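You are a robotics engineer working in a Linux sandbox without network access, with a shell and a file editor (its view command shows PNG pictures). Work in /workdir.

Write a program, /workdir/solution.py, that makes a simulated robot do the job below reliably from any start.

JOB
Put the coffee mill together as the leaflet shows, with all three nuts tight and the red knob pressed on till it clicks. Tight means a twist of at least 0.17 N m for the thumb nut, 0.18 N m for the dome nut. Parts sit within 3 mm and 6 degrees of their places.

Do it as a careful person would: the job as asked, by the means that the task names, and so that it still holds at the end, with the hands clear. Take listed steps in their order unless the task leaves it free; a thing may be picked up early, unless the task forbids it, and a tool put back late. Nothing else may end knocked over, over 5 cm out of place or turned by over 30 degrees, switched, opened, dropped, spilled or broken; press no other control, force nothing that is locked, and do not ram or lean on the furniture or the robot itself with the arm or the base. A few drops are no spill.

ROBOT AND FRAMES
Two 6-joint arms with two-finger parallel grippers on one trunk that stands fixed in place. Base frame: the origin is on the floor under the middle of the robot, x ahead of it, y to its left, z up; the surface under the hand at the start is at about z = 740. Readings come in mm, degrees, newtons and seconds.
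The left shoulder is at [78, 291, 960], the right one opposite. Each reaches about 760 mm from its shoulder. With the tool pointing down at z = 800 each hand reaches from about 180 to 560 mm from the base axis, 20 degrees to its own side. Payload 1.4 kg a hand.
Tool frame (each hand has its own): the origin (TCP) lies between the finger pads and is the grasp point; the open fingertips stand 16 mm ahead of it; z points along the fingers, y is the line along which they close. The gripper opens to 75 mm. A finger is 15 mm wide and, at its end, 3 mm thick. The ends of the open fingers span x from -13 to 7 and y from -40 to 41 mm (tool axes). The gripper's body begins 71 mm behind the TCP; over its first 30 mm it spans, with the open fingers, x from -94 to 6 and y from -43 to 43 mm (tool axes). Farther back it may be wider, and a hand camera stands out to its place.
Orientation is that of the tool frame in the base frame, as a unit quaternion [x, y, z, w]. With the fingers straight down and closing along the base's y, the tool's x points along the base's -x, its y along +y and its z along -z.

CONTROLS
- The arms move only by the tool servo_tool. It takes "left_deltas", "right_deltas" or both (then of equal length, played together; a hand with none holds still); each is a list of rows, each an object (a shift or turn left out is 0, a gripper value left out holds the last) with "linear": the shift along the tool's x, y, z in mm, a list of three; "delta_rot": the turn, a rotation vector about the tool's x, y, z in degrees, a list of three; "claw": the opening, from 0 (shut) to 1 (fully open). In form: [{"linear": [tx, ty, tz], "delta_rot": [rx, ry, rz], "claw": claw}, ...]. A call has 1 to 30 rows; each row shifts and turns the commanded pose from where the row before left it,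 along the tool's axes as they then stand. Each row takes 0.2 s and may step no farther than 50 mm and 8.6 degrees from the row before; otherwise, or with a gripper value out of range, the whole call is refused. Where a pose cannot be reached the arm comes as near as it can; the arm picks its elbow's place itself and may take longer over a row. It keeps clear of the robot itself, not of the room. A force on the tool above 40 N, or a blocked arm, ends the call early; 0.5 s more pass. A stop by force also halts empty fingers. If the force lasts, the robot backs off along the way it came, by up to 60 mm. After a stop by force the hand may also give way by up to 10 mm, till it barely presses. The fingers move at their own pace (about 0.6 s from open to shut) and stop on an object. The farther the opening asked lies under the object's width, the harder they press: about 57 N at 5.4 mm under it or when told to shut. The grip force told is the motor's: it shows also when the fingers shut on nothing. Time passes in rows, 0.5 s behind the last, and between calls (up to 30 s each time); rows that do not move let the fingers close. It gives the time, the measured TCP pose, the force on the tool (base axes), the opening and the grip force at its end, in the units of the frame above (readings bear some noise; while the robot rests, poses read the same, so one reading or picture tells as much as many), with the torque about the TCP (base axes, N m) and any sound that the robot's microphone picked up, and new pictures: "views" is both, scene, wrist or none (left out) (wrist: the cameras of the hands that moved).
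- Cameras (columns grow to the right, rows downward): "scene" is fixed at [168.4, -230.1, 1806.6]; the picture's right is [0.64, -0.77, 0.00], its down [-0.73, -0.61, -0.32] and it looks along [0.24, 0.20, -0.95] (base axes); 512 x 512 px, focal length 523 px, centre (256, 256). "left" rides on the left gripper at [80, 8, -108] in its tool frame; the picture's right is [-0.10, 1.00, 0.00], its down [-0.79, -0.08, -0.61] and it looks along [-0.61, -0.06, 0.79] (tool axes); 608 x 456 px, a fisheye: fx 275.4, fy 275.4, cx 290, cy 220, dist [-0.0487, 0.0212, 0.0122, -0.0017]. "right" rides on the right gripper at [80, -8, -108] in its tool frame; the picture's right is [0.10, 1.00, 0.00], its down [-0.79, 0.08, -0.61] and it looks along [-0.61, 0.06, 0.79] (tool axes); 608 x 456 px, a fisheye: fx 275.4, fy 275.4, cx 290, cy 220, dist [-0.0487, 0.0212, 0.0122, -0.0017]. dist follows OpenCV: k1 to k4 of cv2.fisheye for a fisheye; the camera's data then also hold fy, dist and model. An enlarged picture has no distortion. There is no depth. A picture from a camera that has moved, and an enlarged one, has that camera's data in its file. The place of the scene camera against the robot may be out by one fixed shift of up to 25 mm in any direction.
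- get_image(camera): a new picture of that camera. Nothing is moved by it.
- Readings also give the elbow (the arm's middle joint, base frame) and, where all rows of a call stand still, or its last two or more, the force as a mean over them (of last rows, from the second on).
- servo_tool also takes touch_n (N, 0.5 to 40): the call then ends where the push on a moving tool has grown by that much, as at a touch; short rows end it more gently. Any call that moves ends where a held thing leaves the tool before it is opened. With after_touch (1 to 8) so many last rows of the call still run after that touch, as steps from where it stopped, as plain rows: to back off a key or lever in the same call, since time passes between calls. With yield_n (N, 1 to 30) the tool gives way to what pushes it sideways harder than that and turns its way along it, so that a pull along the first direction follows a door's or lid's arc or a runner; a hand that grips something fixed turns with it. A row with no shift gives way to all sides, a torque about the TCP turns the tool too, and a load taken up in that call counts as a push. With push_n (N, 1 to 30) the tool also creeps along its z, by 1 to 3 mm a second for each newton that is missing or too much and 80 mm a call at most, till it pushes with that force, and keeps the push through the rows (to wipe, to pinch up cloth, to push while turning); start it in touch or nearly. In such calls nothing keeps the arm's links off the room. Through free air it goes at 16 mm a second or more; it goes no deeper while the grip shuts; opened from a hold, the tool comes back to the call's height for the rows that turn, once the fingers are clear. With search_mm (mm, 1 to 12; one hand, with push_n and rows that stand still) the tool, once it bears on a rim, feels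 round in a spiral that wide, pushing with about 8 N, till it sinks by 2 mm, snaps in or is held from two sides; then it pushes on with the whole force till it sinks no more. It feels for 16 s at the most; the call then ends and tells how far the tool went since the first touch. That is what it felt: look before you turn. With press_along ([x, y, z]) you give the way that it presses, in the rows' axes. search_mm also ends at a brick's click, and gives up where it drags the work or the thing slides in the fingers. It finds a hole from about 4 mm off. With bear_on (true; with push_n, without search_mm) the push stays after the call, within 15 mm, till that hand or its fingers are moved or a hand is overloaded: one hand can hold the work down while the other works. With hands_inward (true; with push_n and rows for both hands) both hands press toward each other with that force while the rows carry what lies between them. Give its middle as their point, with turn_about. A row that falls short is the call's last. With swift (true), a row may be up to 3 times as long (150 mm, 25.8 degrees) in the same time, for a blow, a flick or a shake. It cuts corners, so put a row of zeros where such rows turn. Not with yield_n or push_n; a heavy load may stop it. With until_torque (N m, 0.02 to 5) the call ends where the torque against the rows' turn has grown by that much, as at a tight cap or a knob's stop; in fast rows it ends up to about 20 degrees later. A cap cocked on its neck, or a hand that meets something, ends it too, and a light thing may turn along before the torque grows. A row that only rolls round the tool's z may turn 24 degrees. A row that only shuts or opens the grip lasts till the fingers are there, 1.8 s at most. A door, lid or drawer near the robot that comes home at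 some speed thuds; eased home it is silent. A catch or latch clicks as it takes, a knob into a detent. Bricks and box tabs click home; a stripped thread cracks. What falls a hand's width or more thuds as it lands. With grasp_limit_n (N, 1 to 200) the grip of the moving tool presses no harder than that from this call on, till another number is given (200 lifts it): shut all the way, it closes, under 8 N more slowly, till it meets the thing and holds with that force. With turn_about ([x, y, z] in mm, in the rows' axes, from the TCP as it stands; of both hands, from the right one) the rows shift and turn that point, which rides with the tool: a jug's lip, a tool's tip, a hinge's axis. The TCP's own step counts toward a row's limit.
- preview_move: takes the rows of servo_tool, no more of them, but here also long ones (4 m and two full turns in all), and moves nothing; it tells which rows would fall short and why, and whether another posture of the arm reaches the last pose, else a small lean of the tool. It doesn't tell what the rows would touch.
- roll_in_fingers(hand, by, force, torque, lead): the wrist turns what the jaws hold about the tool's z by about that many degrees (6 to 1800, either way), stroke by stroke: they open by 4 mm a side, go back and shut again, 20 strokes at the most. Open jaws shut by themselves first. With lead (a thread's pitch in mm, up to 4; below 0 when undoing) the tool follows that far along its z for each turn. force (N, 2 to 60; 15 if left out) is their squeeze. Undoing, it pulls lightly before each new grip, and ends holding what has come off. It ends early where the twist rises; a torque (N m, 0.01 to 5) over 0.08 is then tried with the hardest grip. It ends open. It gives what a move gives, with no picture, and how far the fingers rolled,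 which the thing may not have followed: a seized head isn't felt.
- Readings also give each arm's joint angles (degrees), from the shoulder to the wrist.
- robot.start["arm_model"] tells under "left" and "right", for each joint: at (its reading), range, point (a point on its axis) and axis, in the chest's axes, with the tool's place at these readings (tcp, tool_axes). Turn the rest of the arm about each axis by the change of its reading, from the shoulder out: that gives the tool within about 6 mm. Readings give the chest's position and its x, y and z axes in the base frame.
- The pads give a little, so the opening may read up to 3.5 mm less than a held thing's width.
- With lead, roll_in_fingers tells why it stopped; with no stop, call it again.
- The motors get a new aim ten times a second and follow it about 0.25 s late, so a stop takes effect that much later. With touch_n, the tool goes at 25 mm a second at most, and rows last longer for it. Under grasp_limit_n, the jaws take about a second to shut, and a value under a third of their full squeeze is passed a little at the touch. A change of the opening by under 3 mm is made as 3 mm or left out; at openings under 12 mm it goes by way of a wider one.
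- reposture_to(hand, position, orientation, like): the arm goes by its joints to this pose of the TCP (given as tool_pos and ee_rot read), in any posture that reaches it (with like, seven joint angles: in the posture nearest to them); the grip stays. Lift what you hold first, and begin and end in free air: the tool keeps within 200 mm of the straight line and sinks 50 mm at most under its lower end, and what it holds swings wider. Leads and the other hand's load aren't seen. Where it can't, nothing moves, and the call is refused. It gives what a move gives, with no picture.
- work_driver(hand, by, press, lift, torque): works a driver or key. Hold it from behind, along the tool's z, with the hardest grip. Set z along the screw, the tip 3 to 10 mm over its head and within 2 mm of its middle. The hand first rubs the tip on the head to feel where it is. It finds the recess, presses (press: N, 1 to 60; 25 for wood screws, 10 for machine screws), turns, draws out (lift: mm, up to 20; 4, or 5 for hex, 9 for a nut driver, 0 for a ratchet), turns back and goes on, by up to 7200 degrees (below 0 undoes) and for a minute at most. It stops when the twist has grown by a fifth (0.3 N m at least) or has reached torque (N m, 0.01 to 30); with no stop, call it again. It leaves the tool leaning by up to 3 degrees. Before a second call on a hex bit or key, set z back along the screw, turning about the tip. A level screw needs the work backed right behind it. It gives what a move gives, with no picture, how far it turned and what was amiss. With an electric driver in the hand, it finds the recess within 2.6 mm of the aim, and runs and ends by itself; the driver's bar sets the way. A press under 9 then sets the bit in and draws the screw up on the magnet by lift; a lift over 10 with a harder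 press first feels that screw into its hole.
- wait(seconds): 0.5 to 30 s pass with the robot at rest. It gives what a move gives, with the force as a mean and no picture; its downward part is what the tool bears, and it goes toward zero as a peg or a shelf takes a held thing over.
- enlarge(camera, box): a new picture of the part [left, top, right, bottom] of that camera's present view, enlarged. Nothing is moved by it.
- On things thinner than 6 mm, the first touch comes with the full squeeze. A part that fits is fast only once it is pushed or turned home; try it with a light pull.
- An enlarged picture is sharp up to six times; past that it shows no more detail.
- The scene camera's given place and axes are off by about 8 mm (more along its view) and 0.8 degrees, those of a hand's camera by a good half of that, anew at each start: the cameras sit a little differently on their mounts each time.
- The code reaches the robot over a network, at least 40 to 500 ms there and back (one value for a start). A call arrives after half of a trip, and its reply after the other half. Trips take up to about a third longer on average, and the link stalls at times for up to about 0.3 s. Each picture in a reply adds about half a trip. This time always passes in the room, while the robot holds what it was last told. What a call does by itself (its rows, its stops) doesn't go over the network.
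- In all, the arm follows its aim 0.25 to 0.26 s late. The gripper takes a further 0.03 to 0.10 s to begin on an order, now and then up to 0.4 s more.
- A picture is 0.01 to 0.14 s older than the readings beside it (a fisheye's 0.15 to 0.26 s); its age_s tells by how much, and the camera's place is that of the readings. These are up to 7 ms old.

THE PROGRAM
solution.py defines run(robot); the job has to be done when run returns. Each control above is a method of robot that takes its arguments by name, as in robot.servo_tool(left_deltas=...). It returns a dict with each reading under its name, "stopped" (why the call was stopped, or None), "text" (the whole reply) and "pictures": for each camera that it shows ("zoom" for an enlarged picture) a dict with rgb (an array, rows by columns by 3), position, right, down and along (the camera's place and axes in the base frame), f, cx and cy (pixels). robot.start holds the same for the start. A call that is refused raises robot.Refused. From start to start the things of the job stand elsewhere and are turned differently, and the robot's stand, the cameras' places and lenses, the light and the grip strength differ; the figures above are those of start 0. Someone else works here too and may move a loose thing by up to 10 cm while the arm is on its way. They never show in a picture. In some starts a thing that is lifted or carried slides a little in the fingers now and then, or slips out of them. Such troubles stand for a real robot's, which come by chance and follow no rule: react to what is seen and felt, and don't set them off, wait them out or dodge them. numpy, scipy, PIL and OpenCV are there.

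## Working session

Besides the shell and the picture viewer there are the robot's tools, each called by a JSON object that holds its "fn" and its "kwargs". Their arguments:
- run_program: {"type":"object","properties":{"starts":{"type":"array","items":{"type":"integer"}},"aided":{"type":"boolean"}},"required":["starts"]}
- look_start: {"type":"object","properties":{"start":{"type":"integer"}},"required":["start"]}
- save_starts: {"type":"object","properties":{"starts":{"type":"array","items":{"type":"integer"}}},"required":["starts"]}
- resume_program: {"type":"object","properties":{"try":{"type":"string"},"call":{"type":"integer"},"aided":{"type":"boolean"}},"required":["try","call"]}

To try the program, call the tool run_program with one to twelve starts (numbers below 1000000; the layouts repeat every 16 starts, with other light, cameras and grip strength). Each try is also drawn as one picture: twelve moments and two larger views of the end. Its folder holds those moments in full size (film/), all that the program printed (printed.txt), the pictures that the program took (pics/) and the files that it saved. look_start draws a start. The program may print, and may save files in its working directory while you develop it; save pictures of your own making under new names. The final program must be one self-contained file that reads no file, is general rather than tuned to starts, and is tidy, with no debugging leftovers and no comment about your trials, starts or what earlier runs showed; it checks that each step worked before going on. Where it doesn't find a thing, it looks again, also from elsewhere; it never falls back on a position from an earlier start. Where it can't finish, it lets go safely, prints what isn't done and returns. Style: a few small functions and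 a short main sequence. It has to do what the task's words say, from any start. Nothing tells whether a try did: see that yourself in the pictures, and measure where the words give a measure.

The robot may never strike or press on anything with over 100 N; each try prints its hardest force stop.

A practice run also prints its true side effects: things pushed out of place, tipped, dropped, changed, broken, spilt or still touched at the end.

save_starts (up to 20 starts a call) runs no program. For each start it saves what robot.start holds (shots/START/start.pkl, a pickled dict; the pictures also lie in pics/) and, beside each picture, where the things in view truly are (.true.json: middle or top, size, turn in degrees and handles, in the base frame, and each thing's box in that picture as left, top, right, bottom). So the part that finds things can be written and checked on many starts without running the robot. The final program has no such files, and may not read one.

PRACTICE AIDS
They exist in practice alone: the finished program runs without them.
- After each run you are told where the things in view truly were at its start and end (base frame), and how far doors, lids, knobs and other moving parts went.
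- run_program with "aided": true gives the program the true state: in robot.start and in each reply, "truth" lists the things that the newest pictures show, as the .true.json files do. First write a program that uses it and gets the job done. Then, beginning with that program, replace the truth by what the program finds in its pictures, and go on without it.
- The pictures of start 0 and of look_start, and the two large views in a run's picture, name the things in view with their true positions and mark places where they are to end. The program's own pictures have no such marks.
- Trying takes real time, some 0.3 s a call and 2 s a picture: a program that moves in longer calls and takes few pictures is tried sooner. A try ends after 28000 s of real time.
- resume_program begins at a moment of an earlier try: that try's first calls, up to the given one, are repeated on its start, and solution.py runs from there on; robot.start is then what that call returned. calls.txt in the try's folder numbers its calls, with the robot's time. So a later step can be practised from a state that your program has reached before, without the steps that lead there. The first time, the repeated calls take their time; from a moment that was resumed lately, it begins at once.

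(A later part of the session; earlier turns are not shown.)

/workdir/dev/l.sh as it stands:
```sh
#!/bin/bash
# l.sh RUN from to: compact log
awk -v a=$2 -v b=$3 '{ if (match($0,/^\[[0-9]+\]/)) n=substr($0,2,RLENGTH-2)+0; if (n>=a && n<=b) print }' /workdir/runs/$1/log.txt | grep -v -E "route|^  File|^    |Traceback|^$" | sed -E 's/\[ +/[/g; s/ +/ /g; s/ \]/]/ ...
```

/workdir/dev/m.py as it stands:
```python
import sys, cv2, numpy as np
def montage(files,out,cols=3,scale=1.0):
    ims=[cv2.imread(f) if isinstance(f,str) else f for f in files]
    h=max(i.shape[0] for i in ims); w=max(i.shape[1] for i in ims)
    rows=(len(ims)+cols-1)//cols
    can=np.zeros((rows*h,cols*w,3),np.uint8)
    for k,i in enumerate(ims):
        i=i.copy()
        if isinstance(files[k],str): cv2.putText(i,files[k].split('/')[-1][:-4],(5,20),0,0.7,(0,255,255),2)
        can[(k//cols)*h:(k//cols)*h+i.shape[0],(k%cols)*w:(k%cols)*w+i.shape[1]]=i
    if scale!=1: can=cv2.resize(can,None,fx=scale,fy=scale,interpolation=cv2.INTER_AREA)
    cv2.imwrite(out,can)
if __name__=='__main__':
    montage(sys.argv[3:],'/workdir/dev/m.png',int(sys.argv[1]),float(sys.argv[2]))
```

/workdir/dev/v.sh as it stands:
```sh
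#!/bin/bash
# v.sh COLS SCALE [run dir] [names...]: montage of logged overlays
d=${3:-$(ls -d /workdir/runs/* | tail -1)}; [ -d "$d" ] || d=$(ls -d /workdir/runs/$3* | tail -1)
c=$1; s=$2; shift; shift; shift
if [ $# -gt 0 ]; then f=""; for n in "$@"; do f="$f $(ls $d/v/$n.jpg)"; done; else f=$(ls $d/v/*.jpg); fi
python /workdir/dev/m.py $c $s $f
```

View /workdir/dev/m1.png

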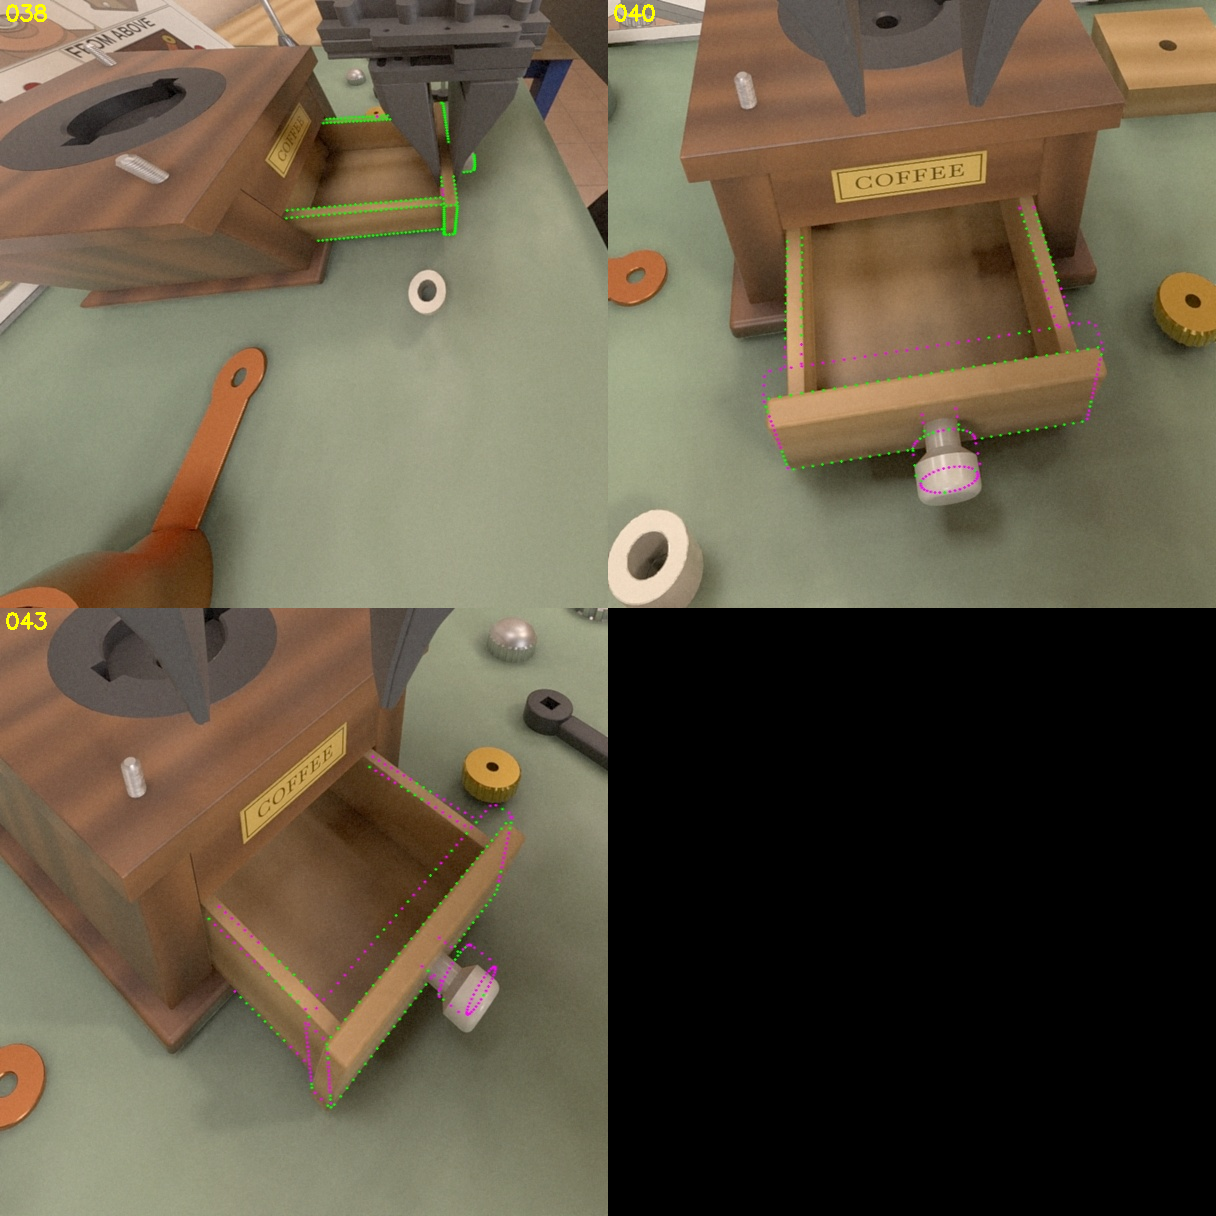

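```bash
cd /workdir/dev; W=130 ./l.sh 034_start18 365 560 | grep -v "refit mill\|^mishap"; grep -n "" ../runs/034_start18/calls.txt | sed -n '480,500p'
```

```text
[365] refit hopper #84 0.88 d[-0.1 0 -0.1 -0.1 0 0] at [288.8 50.5 941.6] lean 0.8
[365] miss [-0.4 -2.87 102.05 -0.64 -0.28 0.37]
[375] refit hopper #86 0.86 d[-0 -0 -0 -0.1 0 0.1] at [286.4 49.2 902.5] lean 0.5
[375] miss [0.03 1 63.1 -0.35 0.01 -0.02]
[378] refit hopper #88 0.87 d[0 -0 0 -0 -0 0] at [286.9 49.6 902.4] lean 0.7
[378] miss [0.17 0.63 63.1 -0.51 0.04 0.03]
[379] lower 53 [0.33 1.03 50.85 -0.2 -0.27 0.11]
[387] refit hopper #90 0.87 d[-0 0 0 0.1 -0 -0] at [287.6 49.9 855] lean 0.3
[387] miss [0.04 -0.24 16 0.07 -0.29 -0.38]
[388] lower 5 [0.97 -0.24 3.98 0.05 0.09 -0.2]
[389] lower -2 [0.33 -0.53 1.28 -0.06 0.26 0.2]
[393] mounted hopper #92 0.91 d[-0.2 0.1 -0.7 0.1 -0.2 0.1] at [286.8 49.5 839.6] lean 0.2 [0.2 -0.45 0.59 -0.01 0.04 0.27]
== checkpoint 4 393
== done hopper clock None
[393] carry thumb nut right 32.0 31.97 [429.96 152.3 740] 0.0
[398] locate thumb nut #93 0.90 d[0.4 -0.7 -0.4 0 0.1 -0] at [337.8 -220.3 740.5] lean 0.1
[403] locate thumb nut #94 0.82 d[1.4 -0.4 -0.1 -0 -0.3 0.1] at [339.2 -220.8 740.4] lean 0.3
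[408] shut thumb nut 23.3 [0.26 -0.15 0.12 -0.09 0.03 0.18]
[410] refit thumb nut #95 0.84 d[0.8 -0 -0.3 0.1 -0.3 -0] at [341.8 -219.9 760.7] lean 0.5
[413] refit thumb nut #96 0.82 d[0.1 -0 -0.1 0.1 0.1 -0] at [429.4 148.3 764.3] lean 0.8
[419] locate thumb nut #97 0.84 d[-4.1 0.1 -2.1 0.1 0.2 0] at [429.1 148.2 738] lean 0.3
[419] fetch thumb nut left 0.0
[424] locate thumb nut #98 0.73 d[3.3 -1.5 2.1 -0.1 -0.1 -0.1] at [431.2 151.2 740] lean 0.1
[427] locate thumb nut #99 0.78 d[-1.4 0.4 0.8 0 0.2 0.1] at [430.5 150 740.8] lean 0.3
[433] shut thumb nut 23.3 [-0.04 0.46 0.45 0.01 -0.21 0.09]
[435] refit thumb nut #100 0.83 d[-0.4 0.5 0.1 0.2 0.6 -0] at [428.9 149.8 759.9] lean 1.0
[438] refit thumb nut #102 0.85 d[0.2 0 -0.2 0.1 0 -0] at [327 -1.4 860.7] lean 0.3
[438] miss [-3.21 -1.37 18.17 -0.26 0.35 -0.31]
[440] ends [60 -60]
[444] refit thumb nut #105 0.89 d[-0.1 -0 0.1 -0.1 0 0] at [329.9 -2.6 854.4] lean 0.9
[444] miss [-0.15 1.11 12.22 0.71 -0.59 0.76]
[446] refit thumb nut #107 0.88 d[-0.1 0 0.1 -0 0.1 -0] at [329.8 -3.4 854.3] lean 0.8
[446] miss [-0.24 0.12 12.14 0.77 -0.55 2.06]
[447] lower 3.5 [-0.55 -1.06 5.5 0.12 -0.32 0.35]
[448] started [0.55 0.7 4.74 0.24 0.06 -119.09]
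[451] nut thumb nut #109 0.93 d[-0 -0.1 0.8 0 0 0] at [329.5 -4.8 847.9] lean 0.3 [-0.02 -0.1 5.52 0.01 0.04 0]
[452] stroke 0.08 23.8 [-1.27 -3.02 2.34 -0.73 0.28 -1.01]
[454] stroke 0.1 23.8 [-1.66 -4.19 1.16 -1.01 0.5 -1.11]
[456] stroke 0.08 23.8 [-1.97 -4 1.1 -0.89 0.31 -1.17]
[458] stroke 0.05 23.8 [-1.54 -3.81 1.91 -0.68 0.31 -1.01]
[461] nut thumb nut #111 0.93 d[0.1 0.1 -1 0 -0 -0] at [330.2 -3.9 846.5] lean 0.2 [0.07 0 4.47 0.02 0.04 -0]
[462] stroke 0.07 23.9 [-1.62 -4.18 0.48 -0.76 0.5 -1.08]
[464] stroke 0.06 23.9 [-1 -2.6 1.62 -0.49 0.4 -0.92]
[466] stroke 0.05 24.1 [-0.9 -3.19 1.44 -0.64 0.44 -0.92]
[468] stroke 0.08 24.1 [-1.3 -3.59 2.27 -0.64 0.43 -1.02]
[471] nut thumb nut #113 0.93 d[-0 -0.1 -1 -0 0 0] at [330.3 -4.2 845.6] lean 0.2 [0.06 -0.06 3.52 0.01 0.04 0]
[472] stroke 0.07 24.2 [-1.23 -4.28 0.81 -0.84 0.44 -1.16]
[474] stroke 0.1 24.2 [-1.41 -3.69 1.3 -0.82 0.33 -1]
[476] stroke 0.07 24.1 [-1.35 -3.82 2.58 -0.69 0.41 -1]
[478] stroke 0.04 24.0 [-1.49 -3.13 1.94 -0.77 0.22 -1.16]
[481] nut thumb nut #115 0.52 d[0 0.3 0.6 -0 -0 -0] at [328.8 -5.9 845.9] lean 0.4 [0.08 0.23 4.12 0 0 -0]
[482] stroke 0.06 24.1 [-2.26 -3.42 2.91 -0.95 0.37 -1.1]
[484] stroke 0.05 24.3 [-3.73 -7.09 2.72 -1.4 0.62 -1.26]
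[486] stroke 0.09 24.3 [-3.55 -6.54 1.24 -1.44 0.73 -1.1]
[488] stroke 0.09 24.3 [-3.54 -7.17 2.09 -1.65 0.59 -1.26]
[491] nut thumb nut #117 0.92 d[0.2 0.1 -1.6 -0 0.1 -0] at [330.4 -4.7 843.8] lean 0.5 [0.24 0.35 2.5 -0.02 0.05 -0]
[492] stroke 0.08 24.1 [-2.13 -5.54 -0.18 -1.12 0.76 -0.9]
[494] stroke 0.17 23.6 [0.53 2.52 1.46 0.82 -0 -1.31]
[496] !! the left arm was held up: stopped in row 9 (left hand): the held thing left the tool; the commanded pose is now the measu
[503] case case #118 0.93 d[-1.5 -1.1 -0.9 0.1 0.3 0.4] at [286.9 49.6 739.1] lean 0.3
[507] mounted thumb nut #120 0.85 d[0.7 0.5 -2.3 -0.5 1.4 -0] at [331.8 -2.1 842.8] lean 1.0 [0.58 0.48 0.16 -0.46 1.44 -0]
[510] mounted thumb nut #122 0.92 d[-0.1 -0.4 -0.8 0.7 -0.9 0] at [330.9 -3.8 842.4] lean 0.2 [0.61 0.13 -0.64 0.26 0.56 0]
[512] ends [75 -45]
[515] nut thumb nut #125 0.90 d[-0.6 -0 1.8 -0.3 -0.5 -0] at [330.6 -3.7 842.6] lean 0.1 [0.05 0.09 1.14 -0.01 0.04 -0]
[516] stroke 0.12 23.6 [-0.95 -1.9 0.85 -0.35 0.05 -0.97]
[518] stroke 0.09 23.6 [-1.48 -2.65 0.74 -0.35 0.18 -1.07]
[520] !! the left arm was held up: stopped in row 7 (left hand): the held thing left the tool; the commanded pose is now the measu
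[527] case case #126 0.96 d[-0.5 -0.8 -0.7 0 0.3 0.9] at [286.3 49.3 739.3] lean 0.3
[531] mounted thumb nut #128 0.85 d[0.4 0.2 -0.4 -0.6 1 -0] at [330.6 -2.2 842.7] lean 0.3 [0.28 0.14 0.74 -0.58 1 -0]
[534] mounted thumb nut #130 0.91 d[-0.1 0 0.1 0.5 0.2 0] at [330.9 -2.1 843.1] lean 0.8 [0.19 0.24 0.8 -0.1 1.19 -0]
[538] ends [45 -75]
[541] nut thumb nut #133 0.92 d[-0.1 0.1 1.9 0.1 -1.1 0] at [331.1 -2.7 842.9] lean 0.9 [0.22 0.4 2.7 -0.01 0.04 -0]
[542] stroke 0.12 23.6 [-0.9 -2.05 0.96 -0.31 0.36 -1.51]
[544] stroke 0.17 23.6 [-1.11 -2.31 0.74 -0.26 0.3 -1.51]
[546] stroke 0.08 23.6 [-1.11 -2.35 0.32 -0.28 0.11 -1.26]
[548] stroke 0.06 23.6 [-0.82 -2.18 0.28 -0.32 0.17 -1.26]
[551] nut thumb nut #135 0.89 d[0 0.1 0.4 -0 -0 -0] at [330.4 -3.2 843.1] lean 1.0 [0.23 0.49 3.13 -0.02 0.04 -0]
[552] !! the left arm was held up: stopped in row 6 (left hand): the held thing left the tool; the commanded pose is now the measu
[559] case case #136 0.92 d[1 -0.7 -0.7 0.2 0.3 1.5] at [286.9 49.5 739.3] lean 0.4
480:480 1000.1 s reposture_to
481:481 1000.2 s enlarge
482:482 1003.9 s servo_tool
483:483 1006.9 s servo_tool
484:484 1010.3 s servo_tool
485:485 1013.3 s servo_tool
486:486 1016.7 s servo_tool
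487:487 1019.7 s servo_tool
488:488 1023.2 s servo_tool
489:489 1026.0 s servo_tool
490:490 1026.8 s reposture_to
491:491 1026.8 s enlarge
492:492 1030.7 s servo_tool
493:493 1033.7 s servo_tool
494:494 1037.2 s servo_tool
495:495 1040.2 s servo_tool
496:496 1042.8 s servo_tool
497:497 1043.6 s reposture_to
498:498 1044.5 s servo_tool
499:499 1046.5 s servo_tool
500:500 1047.3 s reposture_to
```

```bash
cd /workdir/dev; ./v.sh 3 0.7 034_start18 113 115 117 120 125 135; for s in 21 25 26 28; do echo == $s; W=110 ./l.sh 034_start$s 300 1200 | grep "ends\|started\|nut thumb\|stroke\|firm\|!!\|done\|nut dome" | awk '/stroke/{printf "%s/%s ", $3,$4; next} /firm/{printf "F%s ", $3; next} /\] nut/{print "N",$1,$6,$(NF-3); next} {print}' | cut -c1-150 | head -70; done
```

```text
== 21
== done ring burr clock None
[304] !! the hopper is not where it was <assemble <lambda> mount __init__ fetch pick_up take approach locate>
== done hopper clock None
[387] ends [40 -40]
[394] started [0.07 0.76 5.5 0.39 -0.36 -79.32]
N [397] 0.92 [-0.07
0.09/24.0 0.05/24.0 0.09/23.7 0.06/24.0 N [407] 0.90 0.23
0.09/23.7 0.07/24.0 0.06/24.0 0.08/23.7 N [417] 0.87 4.68
0.07/24.0 0.06/23.7 0.1/24.0 0.09/24.0 N [427] 0.89 0.26
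0.08/23.7 0.1/24.0 0.06/23.7 0.09/24.0 N [437] 0.87 2.98
0.08/24.0 0.05/23.7 0.11/24.0 0.12/23.7 N [447] 0.87 0.35
0.04/24.0 0.06/24.0 0.09/23.7 0.03/24.0 N [457] 0.87 [-0.01
0.07/23.7 0.02/24.0 0.06/24.0 0.2/24.0 N [467] 0.86 [-0.06
0.23/24.0 0.22/24.0 0.22/24.0 0.24/24.0 N [477] 0.88 1.54
0.21/24.0 0.18/24.0 0.18/24.0 0.26/24.0 N [487] 0.88 1.49
0.27/24.0 0.22/24.0 0.22/24.0 0.23/24.0 N [497] 0.85 0.38
0.21/24.0 0.16/24.0 0.21/24.0 0.21/24.0 N [507] 0.89 0.35
0.27/24.0 0.25/24.0 0.27/23.7 0.23/23.7 N [517] 0.87 0.38
0.21/23.7 0.28/23.7 0.25/23.7 0.23/23.7 N [527] 0.87 0.33
0.28/23.7 0.25/23.7 0.27/23.7 0.23/23.7 N [537] 0.88 0.39
0.22/23.7 0.24/23.7 0.25/23.7 0.24/23.7 N [547] 0.86 0.37
0.23/23.7 0.24/23.7 0.21/23.7 0.28/23.7 N [557] 0.86 0.3
0.21/23.7 0.19/23.7 0.18/23.7 0.16/23.7 N [567] 0.86 [-0.01
0.23/23.7 0.2/23.7 0.2/23.7 0.16/23.7 N [577] 0.90 0.34
0.11/23.7 0.19/23.7 0.21/23.7 0.15/23.7 F0.25 F0.63 N [595] 0.40 -0.12
[595] !! the thumb nut is not on its thread <assemble screw_thumb_nut finish see_nut>
[615] ends [50 -30]
N [618] 0.88 [-0.02
0.2/24.0 0.25/24.0 0.25/24.0 0.19/24.0 N [628] 0.88 [-0.08
0.25/24.0 0.24/24.0 0.2/24.0 0.27/24.0 N [638] 0.86 0.36
0.31/23.7 0.26/24.0 0.25/24.0 0.17/24.0 N [648] 0.85 [-0.06
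0.28/23.7 0.29/24.0 0.28/23.7 0.24/23.7 N [658] 0.87 1.1
0.25/23.7 0.27/23.7 0.27/23.7 0.28/23.7 N [668] 0.86 [0.02
0.27/23.7 0.25/23.7 0.25/23.7 0.22/23.7 N [678] 0.85 0.4
0.15/23.7 0.21/23.7 0.27/23.7 0.27/23.7 N [688] 0.84 0.48
0.27/23.7 0.32/23.7 0.25/23.7 0.3/23.7 N [698] 0.83 0.37
0.29/23.7 0.26/23.7 0.22/23.7 0.29/23.7 N [708] 0.86 0.47
0.29/23.7 0.28/23.7 0.26/23.7 0.28/23.7 N [718] 0.82 0.37
0.27/23.7 0.28/23.7 0.23/23.7 0.22/23.7 N [728] 0.85 0.39
0.27/23.7 0.25/23.7 0.22/23.7 0.26/23.7 N [738] 0.84 0.41
0.22/23.7 0.2/23.7 0.21/23.7 0.15/23.7 N [748] 0.84 0.43
0.2/23.7 0.21/23.7 0.26/23.7 0.26/23.7 N [758] 0.83 0.95
0.25/23.7 0.27/23.7 0.23/23.7 0.16/23.7 N [768] 0.87 0.45
0.28/23.7 0.22/23.7 0.22/23.7 0.25/23.7 N [778] 0.88 1.1
0.24/23.7 0.25/23.7 0.21/23.7 0.21/23.7 N [788] 0.84 0.46
0.2/23.7 0.21/23.7 0.25/23.7 0.2/23.7 N [798] 0.86 0.84
0.22/23.7 0.17/23.7 0.18/23.7 0.2/23.7 F0.16 F0.5 N [815] 0.87 -0.13
== done thumb nut clock 1726.0
[832] ends [75 -45]
[841] started [1.64 -1.36 5.17 -0.45 -0.43 -119.48]
N [844] 0.89 -0.41
0.06/24.3 0.05/23.7 0.02/23.7 0.07/24.3 N [854] 0.90 3.84
0.04/24.0 0.08/23.7 0.06/24.0 0.03/24.0 N [864] 0.91 2.88
0.02/23.7 0.04/24.0 0.06/23.7 0.03/24.3 N [874] 0.87 -0.37
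0.0/23.7 0.04/24.3 0.0/23.7 0.01/24.0 N [884] 0.90 -0.32
0.21/23.7 0.19/24.0 0.12/24.0 N [892] 0.86 -0.3
0.08/24.3 0.2/23.7 0.15/23.7 0.1/23.7 N [902] 0.90 0.86
0.07/23.7 0.13/23.7 [907] !! the right arm was held up: stopped in row 5 (right hand): the held thing left the tool; the commanded
[923] ends [45 -75]
N [926] 0.92 [0.25
0.17/23.7 0.15/23.7 N [932] 0.90 0.86
0.19/23.7 0.13/23.7 0.11/23.7 N [940] 0.87 -0.29
[941] !! the right arm was held up: stopped in row 6 (right hand): the held thing left the tool; the commanded
[958] ends [105 -15]
N [961] 0.89 -0.3
0.14/23.7 [963] !! the right arm was held up: out of reach <assemble screw_thumb_nut finish run_down turn_back turn_to f
[981] ends [15 -105]
N [984] 0.88 [0.19
0.14/23.7 0.13/23.7 N [990] 0.90 -0.24
0.12/23.7 0.14/23.7 N [996] 0.90 -0.3
== 25
== done spindle clock None
== done ring burr clock None
== done hopper clock None
[485] ends [65 -60]
[492] started [1.78 0.17 5.6 -0.26 -0.54 -124.25]
N [495] 0.84 5.67
0.08/23.6 0.11/23.6 0.08/23.6 0.05/23.8 N [505] 0.84 4.68
0.05/23.9 0.07/23.9 0.1/24.0 0.05/23.9 N [515] 0.86 0.03
0.11/23.9 0.12/23.9 0.08/23.8 0.06/23.6 N [525] 0.88 0.19
0.1/23.6 0.11/23.5 0.06/23.5 0.1/23.5 N [535] 0.83 0.13
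0.06/23.6 0.19/23.8 0.13/23.8 N [543] 0.81 0.63
0.16/23.8 0.16/23.8 N [549] 0.83 0.72
0.17/23.8 0.14/23.9 N [555] 0.85 0.11
0.2/23.9 0.22/23.9 0.15/23.9 N [563] 0.84 0.82
0.24/23.9 0.21/23.9 N [569] 0.81 0.05
0.29/23.9 0.23/23.9 N [575] 0.82 0.68
0.27/23.9 0.25/24.0 N [581] 0.82 0.73
0.19/23.9 0.21/23.9 N [587] 0.85 0.62
0.21/24.0 0.25/23.9 [610] !! the left arm was held up: stopped in row 5 (left hand): the held thing left the tool; the commanded p
[628] ends [40 -80]
N [631] 0.83 0.06
0.13/23.6 [634] !! the left arm was held up: stopped in row 3 (left hand): the held thing left the tool; the commanded p
[651] ends [85 -35]
N [654] 0.80 0.93
0.13/23.8 0.14/23.8 0.15/23.8 N [662] 0.81 0.81
[663] !! the left arm was held up: stopped in row 5 (left hand): the held thing left the tool; the commanded p
[680] ends [115 -5]
N [683] 0.82 0.16
0.19/23.9 0.22/24.0 [688] !! the left arm was held up: stopped in row 5 (left hand): the held thing left the tool; the commanded p
[707] ends [10 -110]
N [710] 0.83 0.15
0.22/24.0 0.24/24.0 [715] !! the left arm was held up: stopped in row 5 (left hand): the held thing left the tool; the commanded p
[740] ends [-20 -145]
N [743] 0.84 [0.13
0.21/23.8 0.17/23.8 N [749] 0.83 0.87
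0.13/23.8 [752] !! the left arm was held up: stopped in row 3 (left hand): the held thing left the tool; the commanded p
[770] ends [145 25]
N [773] 0.87 0.1
0.19/23.9 [776] !! the left arm was held up: stopped in row 2 (left hand): the held thing left the tool; the commanded p
Stopped, as it went wrong too often Not done: thumb nut, thumb nut, bush, lid, collar, crank, dome nut, knob, 
['Stopped, as it went wrong too often Not done: thumb nut, thumb nut, bush, lid, collar, crank, dome nut, knob
== 26
== done ring burr clock None
== done hopper clock None
[376] ends [45 -65]
[385] started [1.8 -1.1 4.72 -0.08 -0.19 -109.09]
N [388] 0.91 5.23
0.05/23.9 0.07/23.9 0.07/23.9 0.09/23.9 N [398] 0.93 -0.16
0.02/23.9 0.05/23.9 0.08/23.9 0.06/23.9 N [408] 0.91 -0.13
0.08/23.9 0.05/23.9 0.06/23.9 0.07/23.9 N [418] 0.91 0.03
0.07/23.9 0.06/23.9 0.11/23.9 0.08/23.9 N [428] 0.86 1.06
0.1/23.9 0.08/23.9 0.05/24.3 0.13/23.9 N [438] 0.92 0.3
F0.4 N [447] 0.87 0.25
== done thumb nut clock 1016.8
[495] ends [40 -45]
[501] started [-0.64 -0.65 4.92 -0.18 0.22 -84.3]
N [504] 0.87 -0.09
0.05/23.6 0.09/23.9 0.04/23.9 0.06/23.9 N [514] 0.89 -0.08
0.03/23.9 0.04/23.9 0.05/23.9 0.07/23.6 N [524] 0.88 3.79
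0.07/23.9 0.08/23.9 0.07/23.9 0.04/23.9 N [534] 0.89 3.17
0.1/23.9 0.04/23.6 0.04/23.9 0.07/23.9 N [544] 0.87 -0.04
0.07/23.9 0.03/23.9 0.06/23.6 0.08/23.9 N [554] 0.88 -0.07
0.09/23.6 0.08/23.9 0.04/23.9 0.13/23.9 N [564] 0.86 1.16
0.06/23.6 0.13/23.9 0.23/23.9 0.22/23.9 N [574] 0.86 [-0.22
F0.23 F0.22 F0.18 F0.46 N [587] 0.83 0.03
== done thumb nut clock 1331.1
[627] !! the bush is not on its seat <assemble mount_bush mount>
[669] !! the bush is not on its seat <assemble mount_bush mount>
== done bush clock None
== done lid clock None
== done collar clock None
== done crank clock None
[835] !! the right arm was held up: stopped in row 4 (right hand): the held thing left the tool; the commanded
[934] ends [30 -200]
[946] started [-0.86 -0.98 5.89 0.47 -0.58 130.25]
N [949] 0.89 5.86
0.04/24.7 0.11/25.5 0.13/25.1 0.07/25.5 N [959] 0.89 0.03
0.09/25.1 0.08/25.5 0.06/25.1 0.08/25.5 N [969] 0.90 0.89
0.12/25.1 N [973] 0.89 0.06
F0.1 F0.16 F0.16 F0.28 F0.17 F0.14 F0.44 N [985] 0.92 -0.26
== done dome nut clock 2195.8
[1071] !! the knob is not on the mill <assemble mount_knob press_knob approach locate see>
[1107] !! the left arm was held up: stopped in row 4 (left hand): the force on the tool passed its limit at 42
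[1118] !! the knob is not on the mill <assemble mount_knob press_knob approach locate see>
[1134] !! the knob is not on the mill <assemble mount_knob press_knob approach locate see>
[1168] !! the right arm was held up: stopped in row 5 (right hand): the force on the tool passed its limit at 
== 28
== done ring burr clock None
== done hopper clock None
[406] ends [55 -50]
[417] started [-0.07 2.44 5.15 0.16 0.3 -104.33]
N [420] 0.82 -0.52
0.06/24.1 0.05/23.8 0.07/23.8 0.07/23.9 N [430] 0.86 -0.42
0.06/23.8 0.08/24.1 0.07/23.7 0.13/24.1 N [440] 0.82 -0.53
0.08/23.7 0.06/24.1 0.13/23.7 0.06/23.9 N [450] 0.85 2.33
0.09/23.8 0.06/23.7 0.09/24.1 0.13/23.7 N [460] 0.82 1.34
0.06/24.1 0.04/23.7 0.11/24.1 0.04/23.8 N [470] 0.77 -0.57
F0.07 F0.04 F0.28 F0.3 N [480] 0.87 -0.05
== done thumb nut clock 1141.6
[506] ends [60 -45]
[521] started [1.23 -1.53 6.39 0.53 0.26 -104.5]
N [524] 0.90 0.13
0.08/24.1 0.12/24.1 0.08/23.7 0.01/23.8 N [534] 0.89 4.6
0.02/24.2 0.09/24.1 0.06/23.8 0.07/23.9 N [544] 0.90 0.07
0.09/24.1 0.06/24.1 0.07/23.9 0.1/23.7 N [554] 0.88 -0.03
0.15/23.8 0.04/23.9 0.06/24.2 0.07/24.2 N [564] 0.88 1.91
0.05/23.7 0.07/23.8 0.09/24.1 0.18/24.1 N [574] 0.89 -0
0.25/23.9 0.11/23.7 0.16/23.8 0.18/23.8 N [584] 0.90 1.42
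0.17/23.9 0.16/24.1 0.2/23.9 0.25/23.9 N [594] 0.91 0.08
0.24/24.1 0.25/24.1 0.26/24.1 0.23/24.1 N [604] 0.72 -0.19
F0.1 [609] !! the right arm was held up: stopped in row 7 (right hand): the held thing left the tool; the commanded
[628] ends [40 -75]
N [631] 0.91 [-0.3
0.39/23.7 0.37/23.7 0.4/23.7 0.37/23.7 N [641] 0.92 1.62
[642] !! the right arm was held up: stopped in row 12 (right hand): the held thing left the tool; the commande
[659] ends [85 -30]
N [662] 0.89 [-0.24
0.36/23.7 0.34/23.5 0.36/23.5 0.31/23.5 N [672] 0.90 1.52
0.32/23.5 0.38/23.7 0.35/23.7 0.34/23.5 N [682] 0.90 0.04
0.32/23.7 0.32/23.7 0.38/23.7 0.4/23.5 N [692] 0.91 1.52
0.29/23.7 0.35/23.7 0.41/23.7 0.36/23.7 N [702] 0.91 1.6
0.36/23.7 0.34/23.7 0.33/23.7 0.39/23.7 N [712] 0.93 1.59
0.34/23.7 0.35/23.7 0.34/23.7 0.32/23.7 N [722] 0.91 1.48
0.35/23.7 0.32/23.7 0.36/23.7 0.35/23.7 N [732] 0.90 1.53
0.32/23.7 0.34/23.7 0.32/23.7 0.35/23.7 N [742] 0.90 -0.02
0.32/23.5 0.35/23.7 0.34/23.7 0.34/23.7 N [752] 0.90 1.55
0.35/23.7 0.37/23.5 0.36/23.5 0.31/23.7 N [762] 0.91 -0.02
0.35/23.7 0.38/23.7 0.35/23.8 0.35/23.7 N [772] 0.91 1.55
0.32/23.7 0.37/23.7 0.35/23.5 0.39/23.7 N [782] 0.91 -0.04
0.32/23.7 0.32/23.7 0.36/23.5 0.33/23.7 N [792] 0.92 0.03
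0.36/23.7 0.35/23.5 0.39/23.7 0.29/23.7 F0.55 N [815] 0.89 0.66
== done thumb nut clock 2017.0
== done bush clock None
== done lid clock None
== done collar clock None
== done crank clock None
[1026] ends [140 -95]
[1040] started [-1.49 -0.35 8.55 1.19 0.33 125.73]
[1051] started [2 -2.19 5.25 -0.31 0.49 125.71]
N [1054] 0.85 5.86
0.06/25.0 0.08/25.4 0.07/25.2 0.07/25.0 N [1064] 0.91 3.11
0.08/25.2 0.08/25.2 0.1/25.0 0.04/25.2 N [1074] 0.89 -0.08
0.16/24.8 N [1078] 0.92 -0.12
F0.15 F0.16 F0.22 F0.22 F0.2 F0.59 [1089] !! the crank is not to be seen <assemble screw_dome_nut finish see_nut find see_spindle see_crank>
[1114] !! the right arm was held up: stopped in row 4 (right hand): the held thing left the tool; the commande
[1159] ends [15 -220]
N [1162] 0.90 0.05
F0.42 N [1171] 0.89 -0.04
== done dome nut clock 2834.5
```

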